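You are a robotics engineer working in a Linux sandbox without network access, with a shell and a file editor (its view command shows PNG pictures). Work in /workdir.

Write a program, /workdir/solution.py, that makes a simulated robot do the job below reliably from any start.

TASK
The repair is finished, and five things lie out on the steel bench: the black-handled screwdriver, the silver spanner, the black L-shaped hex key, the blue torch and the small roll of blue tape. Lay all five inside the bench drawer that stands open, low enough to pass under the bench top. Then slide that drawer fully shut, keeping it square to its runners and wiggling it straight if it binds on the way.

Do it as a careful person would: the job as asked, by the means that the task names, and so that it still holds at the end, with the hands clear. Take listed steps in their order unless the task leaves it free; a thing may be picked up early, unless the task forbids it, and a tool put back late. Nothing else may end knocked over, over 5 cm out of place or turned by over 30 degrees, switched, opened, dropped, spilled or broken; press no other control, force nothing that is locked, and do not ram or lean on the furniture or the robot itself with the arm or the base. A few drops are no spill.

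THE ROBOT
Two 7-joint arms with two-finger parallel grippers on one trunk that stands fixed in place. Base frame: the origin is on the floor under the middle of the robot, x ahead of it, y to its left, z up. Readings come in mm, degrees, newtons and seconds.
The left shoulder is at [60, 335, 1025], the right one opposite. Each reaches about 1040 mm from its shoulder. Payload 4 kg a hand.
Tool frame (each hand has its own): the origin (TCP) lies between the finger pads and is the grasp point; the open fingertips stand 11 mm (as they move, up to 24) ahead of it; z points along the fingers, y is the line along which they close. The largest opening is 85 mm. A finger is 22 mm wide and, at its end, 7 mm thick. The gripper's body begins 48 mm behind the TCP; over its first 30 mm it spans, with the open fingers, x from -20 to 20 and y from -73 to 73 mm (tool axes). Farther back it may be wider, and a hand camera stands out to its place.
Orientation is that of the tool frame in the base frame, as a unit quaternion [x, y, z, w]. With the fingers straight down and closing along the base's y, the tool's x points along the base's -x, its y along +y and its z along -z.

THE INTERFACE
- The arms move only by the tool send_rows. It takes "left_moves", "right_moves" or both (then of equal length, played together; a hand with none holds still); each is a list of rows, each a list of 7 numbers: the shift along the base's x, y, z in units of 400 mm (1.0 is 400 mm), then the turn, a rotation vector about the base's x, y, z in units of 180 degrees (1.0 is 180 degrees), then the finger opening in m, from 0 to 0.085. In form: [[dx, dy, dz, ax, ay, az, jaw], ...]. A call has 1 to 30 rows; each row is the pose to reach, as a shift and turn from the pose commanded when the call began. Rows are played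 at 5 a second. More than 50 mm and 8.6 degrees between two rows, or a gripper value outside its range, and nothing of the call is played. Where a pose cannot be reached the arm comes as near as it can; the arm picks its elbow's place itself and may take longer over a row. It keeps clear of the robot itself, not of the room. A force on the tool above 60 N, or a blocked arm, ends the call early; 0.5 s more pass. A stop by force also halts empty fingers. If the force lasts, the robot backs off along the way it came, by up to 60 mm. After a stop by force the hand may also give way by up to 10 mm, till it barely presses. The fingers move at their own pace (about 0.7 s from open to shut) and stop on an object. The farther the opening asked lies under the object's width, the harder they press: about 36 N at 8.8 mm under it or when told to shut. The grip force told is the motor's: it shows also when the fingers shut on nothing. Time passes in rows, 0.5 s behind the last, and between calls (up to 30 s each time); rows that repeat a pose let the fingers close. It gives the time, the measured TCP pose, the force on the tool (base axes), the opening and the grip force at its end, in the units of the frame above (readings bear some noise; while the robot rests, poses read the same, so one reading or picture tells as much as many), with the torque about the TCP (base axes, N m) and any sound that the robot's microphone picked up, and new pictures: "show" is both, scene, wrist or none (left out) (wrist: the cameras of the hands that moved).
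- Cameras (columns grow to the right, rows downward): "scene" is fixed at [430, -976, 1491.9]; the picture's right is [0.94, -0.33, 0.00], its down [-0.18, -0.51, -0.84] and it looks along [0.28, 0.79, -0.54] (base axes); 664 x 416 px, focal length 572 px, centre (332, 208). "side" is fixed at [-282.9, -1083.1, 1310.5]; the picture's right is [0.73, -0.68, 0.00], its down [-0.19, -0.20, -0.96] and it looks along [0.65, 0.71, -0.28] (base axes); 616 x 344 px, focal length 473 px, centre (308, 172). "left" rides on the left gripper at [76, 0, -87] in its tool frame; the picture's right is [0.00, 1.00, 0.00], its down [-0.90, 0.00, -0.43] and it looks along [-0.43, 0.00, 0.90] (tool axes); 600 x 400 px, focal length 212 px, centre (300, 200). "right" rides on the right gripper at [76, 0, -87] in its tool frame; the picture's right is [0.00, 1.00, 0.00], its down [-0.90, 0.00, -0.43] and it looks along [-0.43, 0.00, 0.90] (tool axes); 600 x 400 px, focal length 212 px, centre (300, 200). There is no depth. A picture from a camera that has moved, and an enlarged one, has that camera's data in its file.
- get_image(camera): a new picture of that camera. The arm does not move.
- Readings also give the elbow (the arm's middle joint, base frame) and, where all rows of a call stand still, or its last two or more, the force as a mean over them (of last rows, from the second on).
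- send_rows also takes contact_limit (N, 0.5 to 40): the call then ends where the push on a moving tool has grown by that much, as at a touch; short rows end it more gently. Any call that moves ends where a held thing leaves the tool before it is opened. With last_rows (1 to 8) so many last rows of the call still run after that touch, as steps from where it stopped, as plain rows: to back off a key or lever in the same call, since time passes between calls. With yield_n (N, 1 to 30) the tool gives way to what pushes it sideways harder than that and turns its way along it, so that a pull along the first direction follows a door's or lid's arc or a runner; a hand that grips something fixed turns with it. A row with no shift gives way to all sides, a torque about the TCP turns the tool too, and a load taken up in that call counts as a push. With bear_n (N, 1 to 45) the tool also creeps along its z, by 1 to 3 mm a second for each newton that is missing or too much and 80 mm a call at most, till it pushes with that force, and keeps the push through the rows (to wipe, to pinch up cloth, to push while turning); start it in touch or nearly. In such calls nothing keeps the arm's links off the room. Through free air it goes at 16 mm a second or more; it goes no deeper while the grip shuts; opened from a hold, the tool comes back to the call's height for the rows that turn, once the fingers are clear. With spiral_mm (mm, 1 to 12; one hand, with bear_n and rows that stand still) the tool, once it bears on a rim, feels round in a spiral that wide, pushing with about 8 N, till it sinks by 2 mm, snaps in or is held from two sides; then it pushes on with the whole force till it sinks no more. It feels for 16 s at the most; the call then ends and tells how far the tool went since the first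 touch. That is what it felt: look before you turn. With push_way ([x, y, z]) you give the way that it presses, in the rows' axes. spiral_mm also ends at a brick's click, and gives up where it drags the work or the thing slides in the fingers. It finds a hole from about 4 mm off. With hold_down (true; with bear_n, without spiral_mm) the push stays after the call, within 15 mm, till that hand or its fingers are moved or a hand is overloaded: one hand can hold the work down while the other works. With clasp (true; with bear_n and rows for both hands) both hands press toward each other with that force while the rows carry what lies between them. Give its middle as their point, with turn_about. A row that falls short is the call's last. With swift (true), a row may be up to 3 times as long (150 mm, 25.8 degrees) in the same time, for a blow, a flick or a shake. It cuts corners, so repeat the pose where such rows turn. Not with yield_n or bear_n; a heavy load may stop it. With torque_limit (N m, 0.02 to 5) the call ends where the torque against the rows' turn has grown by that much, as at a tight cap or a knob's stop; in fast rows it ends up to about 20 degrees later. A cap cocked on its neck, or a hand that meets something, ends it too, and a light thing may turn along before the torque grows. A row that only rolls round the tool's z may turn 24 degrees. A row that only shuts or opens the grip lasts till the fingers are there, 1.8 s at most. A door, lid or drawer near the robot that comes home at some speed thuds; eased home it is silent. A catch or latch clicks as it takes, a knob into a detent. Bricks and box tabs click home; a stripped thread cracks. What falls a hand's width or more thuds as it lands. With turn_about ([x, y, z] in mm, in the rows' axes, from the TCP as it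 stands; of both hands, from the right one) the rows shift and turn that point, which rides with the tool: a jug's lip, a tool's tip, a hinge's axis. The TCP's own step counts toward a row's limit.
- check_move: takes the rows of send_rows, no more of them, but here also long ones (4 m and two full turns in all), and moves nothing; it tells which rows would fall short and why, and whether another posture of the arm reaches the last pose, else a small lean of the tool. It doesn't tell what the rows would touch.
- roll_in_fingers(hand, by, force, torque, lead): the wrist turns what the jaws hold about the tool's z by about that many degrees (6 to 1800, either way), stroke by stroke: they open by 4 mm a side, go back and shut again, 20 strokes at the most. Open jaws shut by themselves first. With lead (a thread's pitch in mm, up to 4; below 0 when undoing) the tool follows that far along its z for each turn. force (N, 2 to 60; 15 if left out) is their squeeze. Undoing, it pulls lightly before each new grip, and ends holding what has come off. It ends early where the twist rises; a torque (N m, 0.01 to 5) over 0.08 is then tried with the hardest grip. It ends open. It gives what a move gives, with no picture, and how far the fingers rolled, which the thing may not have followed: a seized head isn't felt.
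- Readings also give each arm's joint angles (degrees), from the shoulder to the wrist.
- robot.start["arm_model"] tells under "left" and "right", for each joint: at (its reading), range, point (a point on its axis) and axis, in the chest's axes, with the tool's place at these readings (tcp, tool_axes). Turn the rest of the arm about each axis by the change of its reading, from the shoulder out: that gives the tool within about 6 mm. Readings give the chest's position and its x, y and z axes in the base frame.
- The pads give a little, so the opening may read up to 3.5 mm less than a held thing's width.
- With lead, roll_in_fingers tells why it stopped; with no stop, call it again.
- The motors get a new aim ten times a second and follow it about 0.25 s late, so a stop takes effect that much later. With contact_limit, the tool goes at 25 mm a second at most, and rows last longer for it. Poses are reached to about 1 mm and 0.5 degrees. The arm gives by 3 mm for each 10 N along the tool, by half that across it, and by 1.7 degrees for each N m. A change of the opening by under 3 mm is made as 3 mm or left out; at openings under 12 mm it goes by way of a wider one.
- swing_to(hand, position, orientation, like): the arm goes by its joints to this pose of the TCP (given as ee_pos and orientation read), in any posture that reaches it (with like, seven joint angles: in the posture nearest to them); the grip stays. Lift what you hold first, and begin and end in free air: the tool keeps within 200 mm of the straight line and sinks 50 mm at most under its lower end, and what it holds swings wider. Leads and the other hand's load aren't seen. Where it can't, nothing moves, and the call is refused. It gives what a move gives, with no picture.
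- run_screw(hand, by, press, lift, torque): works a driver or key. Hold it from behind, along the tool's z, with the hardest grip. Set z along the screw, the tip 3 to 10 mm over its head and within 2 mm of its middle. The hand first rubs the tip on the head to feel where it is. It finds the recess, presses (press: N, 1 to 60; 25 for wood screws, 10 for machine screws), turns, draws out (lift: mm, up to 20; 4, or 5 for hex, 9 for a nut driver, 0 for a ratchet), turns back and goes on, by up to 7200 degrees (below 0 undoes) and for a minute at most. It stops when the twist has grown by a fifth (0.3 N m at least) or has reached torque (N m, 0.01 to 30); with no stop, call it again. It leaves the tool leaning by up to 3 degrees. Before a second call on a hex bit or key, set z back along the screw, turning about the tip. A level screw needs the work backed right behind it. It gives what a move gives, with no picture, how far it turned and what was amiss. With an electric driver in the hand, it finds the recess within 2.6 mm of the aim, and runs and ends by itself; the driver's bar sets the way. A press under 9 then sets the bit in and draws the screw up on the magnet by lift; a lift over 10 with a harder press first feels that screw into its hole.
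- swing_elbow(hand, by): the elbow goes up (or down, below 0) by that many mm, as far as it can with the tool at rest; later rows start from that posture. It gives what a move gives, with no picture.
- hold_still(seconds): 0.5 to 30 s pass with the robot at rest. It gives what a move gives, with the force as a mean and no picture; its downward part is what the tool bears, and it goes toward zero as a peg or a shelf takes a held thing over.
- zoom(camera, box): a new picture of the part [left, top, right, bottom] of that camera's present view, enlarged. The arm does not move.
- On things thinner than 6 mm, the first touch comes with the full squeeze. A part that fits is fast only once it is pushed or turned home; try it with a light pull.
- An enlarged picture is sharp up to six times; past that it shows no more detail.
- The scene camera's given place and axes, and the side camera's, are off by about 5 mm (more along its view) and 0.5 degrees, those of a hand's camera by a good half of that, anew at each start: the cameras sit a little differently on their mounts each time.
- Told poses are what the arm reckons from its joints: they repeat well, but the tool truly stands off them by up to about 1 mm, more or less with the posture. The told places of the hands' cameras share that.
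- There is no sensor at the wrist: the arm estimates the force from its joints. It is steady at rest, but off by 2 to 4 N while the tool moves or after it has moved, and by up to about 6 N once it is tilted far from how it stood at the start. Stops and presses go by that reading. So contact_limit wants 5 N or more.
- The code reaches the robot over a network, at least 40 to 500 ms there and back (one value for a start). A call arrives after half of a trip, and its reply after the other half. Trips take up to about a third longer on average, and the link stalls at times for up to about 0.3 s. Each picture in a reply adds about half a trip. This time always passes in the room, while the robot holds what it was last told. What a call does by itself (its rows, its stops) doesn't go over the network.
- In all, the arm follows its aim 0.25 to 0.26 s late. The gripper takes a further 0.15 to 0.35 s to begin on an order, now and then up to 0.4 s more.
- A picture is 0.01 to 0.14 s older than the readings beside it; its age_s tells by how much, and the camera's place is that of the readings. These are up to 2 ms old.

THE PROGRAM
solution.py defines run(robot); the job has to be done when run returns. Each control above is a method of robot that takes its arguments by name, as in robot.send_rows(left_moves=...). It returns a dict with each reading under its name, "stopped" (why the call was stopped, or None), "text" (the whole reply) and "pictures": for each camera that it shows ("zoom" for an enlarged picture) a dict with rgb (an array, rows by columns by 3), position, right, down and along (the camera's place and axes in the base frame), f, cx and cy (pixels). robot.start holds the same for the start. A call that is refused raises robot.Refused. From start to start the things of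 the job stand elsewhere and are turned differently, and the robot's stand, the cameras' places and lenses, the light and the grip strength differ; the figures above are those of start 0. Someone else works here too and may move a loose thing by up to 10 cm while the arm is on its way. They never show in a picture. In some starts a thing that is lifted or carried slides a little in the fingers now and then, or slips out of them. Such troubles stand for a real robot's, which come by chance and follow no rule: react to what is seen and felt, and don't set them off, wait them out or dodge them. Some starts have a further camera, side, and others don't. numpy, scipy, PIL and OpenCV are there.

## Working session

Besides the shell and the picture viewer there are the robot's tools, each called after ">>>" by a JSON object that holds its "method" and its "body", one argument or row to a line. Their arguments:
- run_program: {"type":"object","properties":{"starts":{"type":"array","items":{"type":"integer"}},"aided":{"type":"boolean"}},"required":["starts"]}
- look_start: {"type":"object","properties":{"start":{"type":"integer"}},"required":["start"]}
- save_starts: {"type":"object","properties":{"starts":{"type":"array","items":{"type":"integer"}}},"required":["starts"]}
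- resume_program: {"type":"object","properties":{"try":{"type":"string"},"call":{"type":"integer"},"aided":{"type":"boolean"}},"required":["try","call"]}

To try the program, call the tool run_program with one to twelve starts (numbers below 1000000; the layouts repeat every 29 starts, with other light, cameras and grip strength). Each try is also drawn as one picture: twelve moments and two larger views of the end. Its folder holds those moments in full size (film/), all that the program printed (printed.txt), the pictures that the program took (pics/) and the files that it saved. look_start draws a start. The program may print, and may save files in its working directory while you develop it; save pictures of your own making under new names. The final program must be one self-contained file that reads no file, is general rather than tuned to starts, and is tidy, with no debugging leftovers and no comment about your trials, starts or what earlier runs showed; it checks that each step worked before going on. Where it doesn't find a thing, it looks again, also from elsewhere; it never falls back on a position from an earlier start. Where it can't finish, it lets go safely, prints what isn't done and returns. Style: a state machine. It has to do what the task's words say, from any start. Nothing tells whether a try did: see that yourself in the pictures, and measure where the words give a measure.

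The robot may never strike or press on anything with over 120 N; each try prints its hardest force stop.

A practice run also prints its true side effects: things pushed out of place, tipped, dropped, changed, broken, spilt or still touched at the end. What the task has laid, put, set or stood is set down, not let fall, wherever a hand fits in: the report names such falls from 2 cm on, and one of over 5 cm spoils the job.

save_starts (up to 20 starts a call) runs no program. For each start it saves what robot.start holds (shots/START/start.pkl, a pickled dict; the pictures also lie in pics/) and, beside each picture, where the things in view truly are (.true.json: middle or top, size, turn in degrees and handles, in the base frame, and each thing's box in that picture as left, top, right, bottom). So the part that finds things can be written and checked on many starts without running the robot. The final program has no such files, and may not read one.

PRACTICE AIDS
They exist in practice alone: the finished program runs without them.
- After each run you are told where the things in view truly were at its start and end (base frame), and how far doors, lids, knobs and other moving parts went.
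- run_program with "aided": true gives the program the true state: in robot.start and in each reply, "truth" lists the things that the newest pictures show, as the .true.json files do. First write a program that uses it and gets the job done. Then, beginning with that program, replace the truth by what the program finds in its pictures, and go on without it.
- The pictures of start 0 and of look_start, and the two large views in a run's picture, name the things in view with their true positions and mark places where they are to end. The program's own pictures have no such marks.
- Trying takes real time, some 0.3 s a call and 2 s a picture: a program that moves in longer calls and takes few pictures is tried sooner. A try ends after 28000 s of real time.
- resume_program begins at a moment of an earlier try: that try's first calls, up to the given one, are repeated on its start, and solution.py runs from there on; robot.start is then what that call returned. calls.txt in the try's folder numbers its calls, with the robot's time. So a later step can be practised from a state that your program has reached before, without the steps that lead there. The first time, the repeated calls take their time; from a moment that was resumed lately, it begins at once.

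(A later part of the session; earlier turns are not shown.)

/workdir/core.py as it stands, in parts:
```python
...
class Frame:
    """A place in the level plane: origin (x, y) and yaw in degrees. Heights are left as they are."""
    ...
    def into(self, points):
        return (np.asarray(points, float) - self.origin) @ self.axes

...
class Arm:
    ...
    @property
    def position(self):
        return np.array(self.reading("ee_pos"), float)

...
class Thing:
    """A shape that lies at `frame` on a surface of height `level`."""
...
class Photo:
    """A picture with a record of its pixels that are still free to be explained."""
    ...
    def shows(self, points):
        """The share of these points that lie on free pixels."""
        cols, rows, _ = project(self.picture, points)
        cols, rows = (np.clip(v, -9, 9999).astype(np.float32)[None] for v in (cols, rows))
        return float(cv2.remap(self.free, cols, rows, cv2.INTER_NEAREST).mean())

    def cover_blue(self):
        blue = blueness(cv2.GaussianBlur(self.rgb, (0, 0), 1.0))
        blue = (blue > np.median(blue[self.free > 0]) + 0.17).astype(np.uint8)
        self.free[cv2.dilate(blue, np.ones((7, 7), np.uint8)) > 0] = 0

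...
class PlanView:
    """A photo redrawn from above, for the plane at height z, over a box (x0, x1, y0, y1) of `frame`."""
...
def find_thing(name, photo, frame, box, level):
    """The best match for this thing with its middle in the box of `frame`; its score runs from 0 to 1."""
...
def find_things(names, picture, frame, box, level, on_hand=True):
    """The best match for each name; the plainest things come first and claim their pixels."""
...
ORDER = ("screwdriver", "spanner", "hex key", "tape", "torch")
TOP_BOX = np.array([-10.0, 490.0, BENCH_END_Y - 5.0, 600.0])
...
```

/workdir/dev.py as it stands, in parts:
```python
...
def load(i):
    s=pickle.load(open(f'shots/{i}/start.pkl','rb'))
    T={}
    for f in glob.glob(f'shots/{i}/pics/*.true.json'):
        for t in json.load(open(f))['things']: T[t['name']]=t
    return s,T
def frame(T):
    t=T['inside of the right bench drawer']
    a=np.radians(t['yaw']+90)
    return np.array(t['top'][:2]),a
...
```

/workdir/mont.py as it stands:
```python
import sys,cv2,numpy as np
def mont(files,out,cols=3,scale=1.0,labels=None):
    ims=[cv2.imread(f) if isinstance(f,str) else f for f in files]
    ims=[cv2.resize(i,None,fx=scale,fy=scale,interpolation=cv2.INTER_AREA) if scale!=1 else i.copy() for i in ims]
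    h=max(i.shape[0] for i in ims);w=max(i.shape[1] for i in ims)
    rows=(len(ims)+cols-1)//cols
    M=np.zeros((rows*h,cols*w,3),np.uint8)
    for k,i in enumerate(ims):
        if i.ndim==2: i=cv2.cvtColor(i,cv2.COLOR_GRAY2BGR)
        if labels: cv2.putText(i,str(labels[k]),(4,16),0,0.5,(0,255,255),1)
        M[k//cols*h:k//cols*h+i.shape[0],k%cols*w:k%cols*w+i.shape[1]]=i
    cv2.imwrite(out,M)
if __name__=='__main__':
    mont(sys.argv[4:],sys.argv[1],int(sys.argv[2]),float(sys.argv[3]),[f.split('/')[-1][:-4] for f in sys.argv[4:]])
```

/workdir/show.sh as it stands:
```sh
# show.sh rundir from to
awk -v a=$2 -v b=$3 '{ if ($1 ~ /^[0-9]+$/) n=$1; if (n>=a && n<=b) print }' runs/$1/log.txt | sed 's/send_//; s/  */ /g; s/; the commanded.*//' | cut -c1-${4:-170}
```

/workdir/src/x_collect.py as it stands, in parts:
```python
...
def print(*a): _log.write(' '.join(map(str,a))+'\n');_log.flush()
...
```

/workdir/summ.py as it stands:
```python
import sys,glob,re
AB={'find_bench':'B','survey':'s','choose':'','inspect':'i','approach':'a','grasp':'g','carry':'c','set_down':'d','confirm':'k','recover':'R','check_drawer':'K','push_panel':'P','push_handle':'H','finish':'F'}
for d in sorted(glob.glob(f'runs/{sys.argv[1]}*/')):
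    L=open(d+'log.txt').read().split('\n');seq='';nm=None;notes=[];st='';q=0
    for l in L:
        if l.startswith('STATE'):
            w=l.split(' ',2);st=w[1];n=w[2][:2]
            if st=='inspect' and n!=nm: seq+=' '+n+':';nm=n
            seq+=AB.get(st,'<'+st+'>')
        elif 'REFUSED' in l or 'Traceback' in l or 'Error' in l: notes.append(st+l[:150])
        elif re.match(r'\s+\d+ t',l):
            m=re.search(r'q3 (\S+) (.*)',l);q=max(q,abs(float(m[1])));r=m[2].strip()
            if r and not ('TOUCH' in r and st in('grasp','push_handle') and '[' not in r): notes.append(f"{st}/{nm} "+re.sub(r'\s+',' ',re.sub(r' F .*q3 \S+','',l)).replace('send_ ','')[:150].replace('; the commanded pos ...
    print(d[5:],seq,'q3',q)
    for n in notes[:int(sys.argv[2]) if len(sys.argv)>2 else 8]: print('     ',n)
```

```bash
cd /workdir && python3 summ.py 010; sh show.sh 010_start0 18 40; echo; sh show.sh 010_start2 158 170
```

```text
010_start0/ Bssss sc:iai sp:iagcdk he:iagcdk ta:iagcdk to:iagcdiagcdkF q3 53.2
010_start1/ Bsssssss sc:iagcdk sp:iagcdk he:iagcdk ta:iagcdk to:iagcdiagcdkKPPHF q3 73.3
      push_handle/to  179 t413 l 11 12.0 [ -8. 1. 696.3] w 9.6 row 9 (left hand): the force on the tool changed by as much as w 
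010_start2/ Bss sc:iagcdk sp:iagcdk he:iagcdk ta:iagcdk to:iagcdiagcdkKPPHF q3 85.9
      push_handle/to  158 t343 r 11 12.0 [ -8.3 -0.3 696.9] w 9.6 row 9 (right hand): the force on the tool changed by as much as 
      finish  REFUSED 163 send_rows row 1 steps farther than a row can; nothing moved
010_start3/ Bssss sc:iagcdk sp:iagcdk he:iagcdk ta:iagcdk to:iagcdkKPPHF q3 86.0
      grasp/he  72 t175 r 7 6.0 [ 259.2 -206.6 823.6] w 30.1 row 7 (right hand): the force on the tool changed by as much as 
      push_handle/to  150 t361 r 11 12.0 [ -9. 1.4 696.6] w 9.6 row 9 (right hand): the force on the tool changed by as much as thud
      finish  REFUSED 155 send_rows row 1 steps farther than a row can; nothing moved
010_start4/ Bsssssssss sc:iagcdk sp:iagcdk he:iagcdR ta:iagcRsiagcdk to:iagcdkKPPHF q3 57.0
      set_down/he  98 t229 r 7 8.0 [-74.3 146.5 668.2] w 0.0 row 7 (right hand): the force on the tool changed by as much as 
      set_down/he  99 t231 r 4 8.0 [-73.5 147.2 668. ] w 0.0 row 4 (right hand): the force on the tool changed by as much as 
      carry/ta  118 t269 l 10 [137.8 -82.7 854.6] w 50.1 row 7 (left hand): the held thing left the tool; the commanded p 
      push_handle/to  193 t433 r 11 12.0 [-10.9 -1.2 696.3] w 9.6 row 7 (right hand): the force on the tool changed by as much as 
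010_start5/ Bssssss sc:iagcdk sp:iagcdk he:iagcdk ta:iagcdiagcdk to:iagcdkKPPHF q3 156.9
      push_handle/to  174 t415 r 11 12.0 [-11.4 -0.3 697. ] w 9.5 row 7 (right hand): the force on the tool changed by as much as 
 18 t56 l 13 [ 46.6 64. 1023.5] w 85.1 F [-0.4, 0.0, 0.1] q3 32.2 
 19 get_image
 SEEN to 0.90 [ 312. -138.] [0. 1.] | ta 0.92 [ 94. 248.] [-1. -2.] | sc 0.87 [237. 273.] [5. 3.] | he 0.94 [ 115. -281.] [-8. 3.] | sp 0.69 [49. 81.] [-3. 1.]
STATE survey 
 SEEN to 0.90 [ 312. -138.] [0. 1.] | ta 0.92 [ 94. 248.] [-1. -2.] | sc 0.87 [237. 273.] [5. 3.] | he 0.94 [ 115. -281.] [-8. 3.] | sp 0.69 [49. 81.] [-3. 1.]
STATE choose 
STATE inspect screwdriver
 20 t62 l 12 [117.5 186.8 983.7] w 85.1 F [-0.8, -0.4, -0.3] q3 14.1 
 21 t65 l 12 [188.7 309.2 944.2] w 85.1 F [-1.1, 0.3, 0.0] q3 -0.9 
 22 get_image
 SEEN to 0.90 [ 312. -138.] [0. 1.] | ta 0.95 [ 98. 249.] [-5. -3.] | sc 0.88 [240. 275.] [ 6. -0.] | he 0.94 [ 115. -281.] [-8. 3.] | sp 0.69 [49. 81.] [-3. 1.]
 GRIP left hold -10.0 turn 0.0 pitch 0 roll 24 open 41.0 firm False gap 99 pos [230.9 283.8 833.9] place [ 90. 370. 815.] -59
STATE approach screwdriver
 23 t68 l 2 [212.6 280.5 903.6] w 85.1 F [-0.8, 0.5, 0.3] q3 3.2 
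 24 t70 l 3 [212.9 282. 874.4] w 85.1 F [-1.6, -0.2, -0.5] q3 3.2 
 25 get_image
 REFIT -0.0 [ 7.4 -6.6] 0.6
STATE inspect screwdriver
 26 t72 l 1 [213.5 282.6 905.5] w 85.1 F [-0.3, 0.5, 0.0] q3 3.0 
 27 t73 l 2 [189.9 310.3 942.6] w 85.1 F [-1.1, -0.3, 0.4] q3 -1.1 
 28 get_image
 SEEN to 0.90 [ 312. -138.] [0. 1.] | ta 0.94 [ 97. 249.] [-5. -3.] | sc 0.57 [300. 316.] [4. 3.] | he 0.94 [ 115. -281.] [-8. 3.] | sp 0.69 [49. 81.] [-3. 1.]
 GRIP left hold -10.0 turn 0.0 pitch 0 roll 24 open 41.0 firm False gap 99 pos [230.9 283.8 833.9] place [ 90. 370. 815.] -59
STATE choose screwdriver
STATE inspect spanner
 29 t77 l 8 [ 23.1 112.5 939.9] w 85.1 F [-0.4, 1.8, -0.1] q3 5.0 
 30 get_image
 SEEN to 0.90 [ 312. -138.] [0. 1.] | ta 0.94 [ 97. 249.] [-5. -3.] | sc 0.57 [300. 316.] [4. 3.] | he 0.94 [ 115. -281.] [-8. 3.] | sp 0.67 [49. 86.] [ 2. -2.]
 GRIP left hold 6.0 turn 0.0 pitch 10 roll 0 open 37.0 firm True gap 99 pos [ 50.1 84.4 825.8] place [-75. 18. 644.] -90
STATE approach spanner
 31 t80 l 2 [ 46.4 90.1 905.5] w 85.1 F [0.2, -1.2, -0.4] q3 1.7 
 32 t81 l 3 [ 45.9 91.7 869.4] w 85.1 F [0.0, -0.1, 1.0] q3 1.4 
 33 get_image
 REFIT 0.74 [ 1.4 -0.4] 0.2
STATE grasp spanner
 34 t84 l 3 [ 46. 91.7 869.8] w 37.5 F [0.0, 0.0, 0.9] q3 1.4 
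 35 t86 l 8 6.0 [ 49. 85.3 833. ] w 37.5 F [-0.9, 0.5, 1.2] q3 1.2 
 36 t88 l 7 6.0 [ 50.9 84. 824. ] w 37.5 F [-1.2, -0.1, 2.2] q3 1.3 
 37 t90 l 3 [ 50.7 82.5 825.7] w 13.6 F [-3.4, -2.5, 5.9] q3 1.2 
STATE carry spanner
 38 t92 l 4 [ 50.4 85.5 854.2] w 13.6 F [0.3, -0.2, -0.7] q3 1.2 
 39 t93 l 3 [ 69.5 16.6 858. ] w 13.6 F [0.8, 0.1, -0.7] q3 2.2 
 40 t96 l 6 [ 50.2 24.6 858. ] w 13.6 F [0.7, -0.2, 0.7] q3 -2.2 

 158 t343 r 11 12.0 [ -8.3 -0.3 696.9] w 9.6 F [-2.7, -0.8, 0.5] q3 -34.9 row 9 (right hand): the force on the tool changed by as much as 
 159 t345 r 3 [ -8.3 0.6 696. ] w 28.5 F [-0.4, 1.0, -3.0] q3 -34.9 
 160 t347 r 6 [-65.4 1.1 736.8] w 28.5 F [2.1, 1.4, -2.8] q3 -39.2 
 161 t348 r 5 [-65.9 1.5 904.3] w 28.5 F [0.5, 1.7, -3.0] q3 -60.0 
STATE finish torch
 162 t350 r 11 [-89.6 -62.3 920.4] w 28.5 F [1.4, 1.2, -2.6] q3 -85.9 
 REFUSED 163 rows row 1 steps farther than a row can; nothing moved
```

```bash
cd /workdir && sh show.sh 010_start4 84 99 | grep -v SEEN; grep -h swing runs/010*/log.txt | wc -l;  grep -B1 -h swing runs/010_start5/log.txt | cut -c1-110 | head -40; cat runs/010_start2/calls.txt | tail -3 | cut -c1-300
```

```text
 84 get_image
 GRIP right hold 8.0 turn 0.0 pitch 0 roll 0 open 30.0 firm True gap 99 pos [ 86.4 -334.7 824.3] place [-89. 138. 642.] 90
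STATE approach hex key
 85 t197 r 2 [ 87.2 -334.1 904.9] w 85.2 F [1.0, 0.5, -1.4] q3 -15.5 
 86 t198 r 3 [ 86.5 -335. 869.5] w 85.2 F [-0.5, 0.8, -1.8] q3 -14.8 
 87 get_image
 REFIT 0.93 [0. 0.] 0.2
STATE grasp hex key
 88 t200 r 3 [ 86.4 -335.4 869.4] w 30.0 F [-1.4, 1.2, -0.3] q3 -14.7 
 89 t202 r 8 6.0 [ 86.3 -334.3 832.6] w 30.0 F [-0.6, 0.6, -1.1] q3 -14.1 
 90 t204 r 8 6.0 [ 86.7 -334.8 822.9] w 30.0 F [-3.3, 2.0, 2.3] q3 -13.7 
 91 t206 r 3 [ 87.4 -334.4 823.4] w 7.5 F [-1.0, 1.8, 4.4] q3 -13.7 
STATE carry hex key
 92 t208 r 4 [ 85.4 -335. 853.2] w 7.5 F [-1.5, 1.7, -2.9] q3 -14.3 
 93 t213 r 20 [ 70.1 145.6 855.7] w 6.8 F [-0.3, -0.3, -1.2] q3 -10.4 
 94 t216 r 15 [ 70. 146.8 856.6] w 6.8 F [-2.2, 0.5, -2.9] q3 -17.9 
 95 t219 r 6 [-73.2 146.5 856.1] w 6.8 F [-2.2, -0.8, -0.1] q3 -21.4 
STATE set_down hex key
 96 t223 r 19 8.0 [-74. 146.1 760.7] w 6.8 F [-1.4, 1.0, -0.1] q3 -19.5 
 97 t227 r 18 8.0 [-72.6 147.3 673.4] w 6.8 F [0.8, 0.8, 2.3] q3 -17.5 
 98 t229 r 7 8.0 [-74.3 146.5 668.2] w 0.0 F [-0.6, 0.7, 0.0] q3 -17.0 row 7 (right hand): the force on the tool changed by as much as 
 99 t231 r 4 8.0 [-73.5 147.2 668. ] w 0.0 F [-1.5, 0.8, -0.3] q3 -17.4 row 4 (right hand): the force on the tool changed by as much as 
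STATE recover hex key
12
   7 t24 send_ l 12  [493.5  13.7 986.3] w 85.1 F [0.1, 1.2, 0.8] q3 -41.3  
   8 t26 swing l 0  [493.6  13.8 986.6] w 85.1 F [0.7, 0.9, 0.0] q3 -20.1  
--
   69 t177 send_ r 3  [-109.1  -10.3  986.2] w 85.1 F [-0.1, -0.5, 0.3] q3 -47.2  
   70 t179 swing r 0  [-109.5  -10.   985.8] w 85.1 F [-0.5, -0.3, 0.1] q3 -21.8  
--
   179 t427 send_ r 12  [-356.3 -755.  1045. ] w 28.3 F [0.0, 0.2, -0.4] q3 114.7  
   180 t430 swing r 0  [-355.5 -754.8 1045.4] w 28.3 F [0.4, -0.2, 0.5] q3 156.9  
160 346.6 s send_rows
161 348.3 s send_rows
162 350.1 s send_rows
```

```bash
cd /workdir && grep -E "STATE|q3" runs/010_start5/log.txt | awk '/STATE/{printf "\n%s ", $2} /q3/{for(i=1;i<=NF;i++) if($i=="q3") printf "%s%s%d ", ($3=="swing"?"*":""),$4,$(i+1)}' | grep -v "^[a-z_]* $" | tail -32 | tr '\n' ';'
```

```text
inspect l13 l42 r-30 r-32 ;approach r-36 r-35 ;grasp r-35 r-34 r-34 r-34 ;carry r-34 r-30 r-49 r-52 ;set_down r-48 r-43 r-38 r-38 r-38 r-41 r-53 ;confirm r-47 *r-21 ;inspect r-19 ;approach r-18 r-18 ;grasp r-18 r-17 r-17 r-17 ;carry r-18 r-17 r-17 r-19 ;set_down r-16 r-13 r-12 r-12 r-14 r-20 ;confirm r-21 ;inspect r2 r31 l21 l11 ;approach l11 l11 ;grasp l11 l10 l10 l10 ;carry l10 l11 ;set_down l10 l10 l10 l10 l11 ;inspect l-11 ;approach l-6 l-6 ;grasp l-6 l-4 l-4 l-4 ;carry l-4 l-4 l-13 l-11 ;set_down l-7 l-3 l-2 l-3 l-5 l-14 ;confirm l-4 ;inspect l19 l48 r10 r3 ;approach r0 r0 ;grasp r0 r0 r0 r0 ;carry r0 r-4 r-32 r-37 ;set_down r-32 r-27 r-26 r-26 r-29 r-41 ;confirm r-28 ;push_panel r-29 r-24 r-20 r-20 r-20 r-22 r-23 r-22 r-27 ;push_handle r7 r26 r17 r16 r16 r15 r17 r17 r17 r17 r16 r28 ;finish r58 r114 *r156 ;
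```

```bash
cd /workdir && for s in 1 3 4 5; do echo == $s; awk '/STATE choose/{exit} /SEEN/{print}' runs/010_start$s/log.txt | sed -E 's/\] \[[^]]*\]/]/g; s/  */ /g' | uniq -c | cut -c1-170; done; grep -h REFIT runs/010*/log.txt | awk '{printf "%s ",$2}'
```

```text
== 1
      1  SEEN ta 0.70 [251. 235.] | he 0.95 [ 276. -234.] | sp 0.63 [ 108. -141.]
      1  SEEN ta 0.90 [250. 240.] | he 0.95 [ 276. -234.] | sp 0.63 [ 108. -141.] | sc 0.64 [ 84. 331.]
      3  SEEN ta 0.90 [250. 240.] | he 0.95 [ 276. -234.] | sp 0.65 [ 107. -143.] | sc 0.64 [ 84. 331.]
      2  SEEN ta 0.90 [250. 240.] | he 0.95 [ 276. -234.] | sp 0.65 [ 107. -143.] | sc 0.64 [ 84. 331.] | to 0.78 [387. -95.]
== 3
      1  SEEN to 0.88 [382. 44.] | ta 0.69 [171. 285.] | sc 0.77 [196. 32.] | he 0.92 [ 279. -209.]
      1  SEEN to 0.88 [382. 44.] | ta 0.91 [168. 282.] | sc 0.81 [194. 38.] | he 0.93 [ 276. -202.]
      2  SEEN to 0.88 [382. 44.] | ta 0.91 [168. 282.] | sc 0.90 [191. 37.] | he 0.93 [ 276. -202.] | sp 0.59 [ 43. -31.]
== 4
      1  SEEN to 0.86 [ 300. -202.] | ta 0.91 [255. 12.] | sp 0.72 [111. -25.]
      1  SEEN to 0.86 [ 300. -202.] | ta 0.91 [255. 12.] | sp 0.72 [111. -25.] | he 0.92 [ 78. -316.]
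      1  SEEN to 0.86 [ 300. -202.] | ta 0.91 [255. 12.] | sp 0.74 [112. -21.] | he 0.95 [ 78. -314.]
      2  SEEN to 0.91 [ 300. -203.] | ta 0.91 [255. 12.] | sp 0.74 [112. -21.] | he 0.95 [ 78. -314.]
      1  SEEN to 0.91 [ 300. -203.] | ta 0.91 [257. 15.] | sp 0.74 [112. -21.] | he 0.95 [ 78. -314.]
      1  SEEN to 0.92 [ 305. -202.] | ta 0.91 [257. 15.] | sp 0.74 [112. -21.] | he 0.96 [ 75. -321.]
      2  SEEN to 0.92 [ 305. -202.] | ta 0.91 [257. 15.] | sp 0.74 [112. -21.] | he 0.96 [ 75. -321.] | sc 0.81 [104. 345.]
== 5
      1  SEEN to 0.92 [239. -25.] | ta 0.88 [225. 110.] | sp 0.60 [ 245. -192.]
      3  SEEN to 0.92 [239. -25.] | ta 0.90 [226. 116.] | sp 0.70 [ 244. -188.] | he 0.94 [ 52. -256.]
      2  SEEN to 0.92 [239. -25.] | ta 0.90 [226. 116.] | sp 0.70 [ 244. -188.] | he 0.94 [ 52. -256.] | sc 0.79 [139. 341.]
-0.0 0.74 0.94 0.95 0.96 0.82 0.83 0.73 0.95 0.95 0.92 0.92 0.82 0.82 0.93 0.94 0.83 0.89 0.86 0.7 0.95 0.93 0.79 0.77 0.73 0.93 0.84 0.91 0.84 0.84 0.69 0.95 0.95 0.89 0.85 
```

```bash
cd /workdir && cat > e6.py <<'E'
from core import *
import glob,pickle,sys
from mont import mont
TN = {'screwdriver':'cross screwdriver','spanner':'spanner','hex key':'hex key','tape':'insulating tape','torch':'torch'}
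ims=[];lab=[]
for a in sys.argv[1:]:
    f=glob.glob('runs/'+a+'*.pkl')[0]
    d=pickle.load(open(f,'rb'));B=Frame(*d['bench'][:3])
    ims.append(d['pic']['rgb'][...,::-1].copy());lab.append(a)
    for lv,box,names in ((800,TOP_BOX,[n for n in ORDER if n not in d['laid']]),(639,(-204,20,-215,215),d['laid'])):
        r=find_things(names,d['pic'],B,box,lv)
        print(a,lv,' | '.join(f"{n[:2]} {t.score:.2f} sl{t.slant:.0f} e{np.linalg.norm((t.middle-d['truth'][TN[n]]['centre'])[:2]):.0f}" for n,t in r.items()))
mont(ims,'v/a.png',2,1.0,lab)
E
ls runs/010_start4/*survey* runs/010_start1/*survey* | tr '\n' ' '; python3 e6.py $(ls runs/010_start4/*survey* | sed -n '2p;5p' | sed 's/runs.//; s/.pkl//') $(ls runs/010_start1/*survey* | sed -n '1p;4p' | sed 's/runs.//; s/.pkl//')
```

```text
runs/010_start1/p009_survey.pkl runs/010_start1/p011_survey.pkl runs/010_start1/p013_survey.pkl runs/010_start1/p018_survey.pkl runs/010_start1/p022_survey.pkl runs/010_start1/p024_survey.pkl runs/010_start4/p010_survey.pkl runs/010_start4/p012_survey.pkl runs/010_start4/p014_survey.pkl runs/010_start4/p019_survey.pkl runs/010_start4/p023_survey.pkl runs/010_start4/p026_survey.pkl runs/010_start4/p031_survey.pkl runs/010_start4/p036_survey.pkl 010_start4/p012_survey 800 to 0.58 sl49 e12 | ta 0.83 sl30 e5 | he 0.92 sl56 e7 | sp 0.62 sl36 e6
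010_start4/p012_survey 639 
010_start4/p023_survey 800 to 0.18 sl51 e242 | ta 0.72 sl51 e4 | sc 0.00 sl51 e325 | he 0.50 sl38 e993 | sp 0.59 sl55 e9
010_start4/p023_survey 639 
010_start1/p009_survey 800 ta 0.70 sl40 e4 | sc 0.00 sl32 e522 | he 0.95 sl26 e2 | sp 0.63 sl16 e1
010_start1/p009_survey 639 
010_start1/p018_survey 800 sc 0.06 sl23 e737 | he 0.88 sl14 e6 | sp 0.59 sl35 e4
010_start1/p018_survey 639 
```

View /workdir/v/a.png

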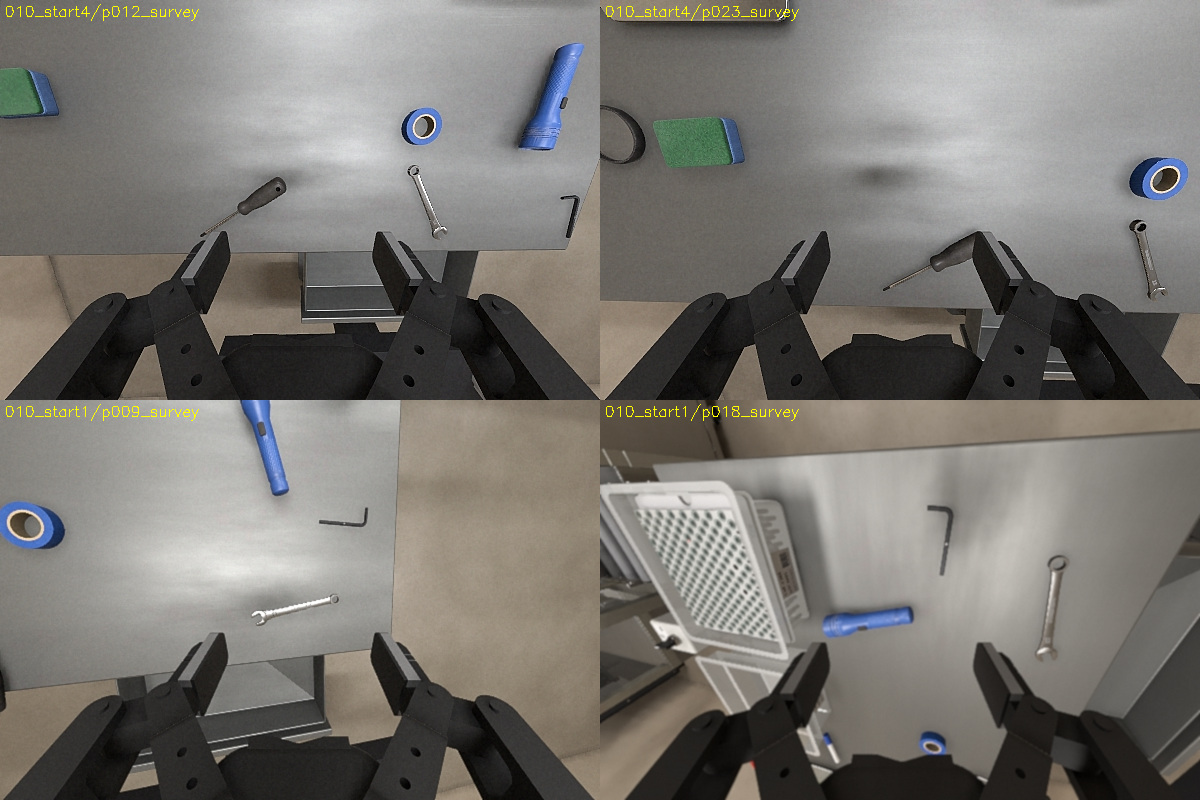

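```bash
cd /workdir && cat > e7.py <<'E'
from core import *
import pickle
for f,n,tn in (('010_start4/p012_survey','screwdriver','cross screwdriver'),('010_start1/p018_survey','torch','torch')):
    d=pickle.load(open('runs/'+f+'.pkl','rb'));B=Frame(*d['bench'][:3]);ph=Photo(d['pic'])
    if n=='screwdriver': ph.cover_blue()
    t=find_thing(n,ph,B,TOP_BOX,800);tr=d['truth'][tn]
    print(t.score,t.middle,t.frame.yaw,tr['centre'],tr['yaw'],Photo(d['pic']).shows(t.body))
    T=Thing(t.shape,Frame(*tr['centre'][:2],tr['yaw']),800);print(Photo(d['pic']).shows(T.body),ph.shows(T.body))
E
python3 e7.py
```

```text
0.5279086765080362 [613.26129311 350.94661033 815.        ] 122.60166666666669 [610.0, 353.0, 815.0] 124.0 0.8
0.7767441860465116 0.7767441860465116
0.7097943913079856 [890.45958843 -90.43654039 819.        ] 17.004999999999995 [894.0, -96.0, 822.0] 15.0 0.7421875
0.78125 0.78125
```

```bash
cd /workdir && cat > e8.py <<'E'
from core import *
import glob,pickle
box=(-20,800,-380,900)
acc=[]
for f in glob.glob('runs/010_*/p*.pkl'):
    d=pickle.load(open(f,'rb'))
    if d['bench'] is None: continue
    B=Frame(*d['bench'][:3]);c=B.into(d['pic']['position'])
    if c[2]<1020: continue
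    v=PlanView(Photo(d['pic']),B,box,800,1.25,1)
    xs,ys=np.meshgrid(np.arange(box[0],box[1],1.25),np.arange(box[2],box[3],1.25))
    w=v.seen/(1+(np.hypot(xs-c[0],ys-c[1])/(c[2]-800)))**14
    acc.append((w,v.rgb))
W=sum(a for a,_ in acc)+1e-20;I=(sum(a[...,None]*b for a,b in acc)/W[...,None]).astype(np.uint8)
I=np.ascontiguousarray(I.transpose(1,0,2)[::-1,::-1,::-1])
for x in range(0,800,100):
    r=int((800-x)/1.25);cv2.line(I,(0,r),(2000,r),(0,255,255),1);cv2.putText(I,str(x),(2,r-2),0,.45,(0,255,255))
for y in range(-300,900,100):
    c=int((900-y)/1.25);cv2.line(I,(c,0),(c,2000),(0,255,255),1);cv2.putText(I,str(y),(c+2,12),0,.45,(0,255,255))
cv2.imwrite('v/a.png',I)
E
python3 e8.py
```

```text
(no output)
```

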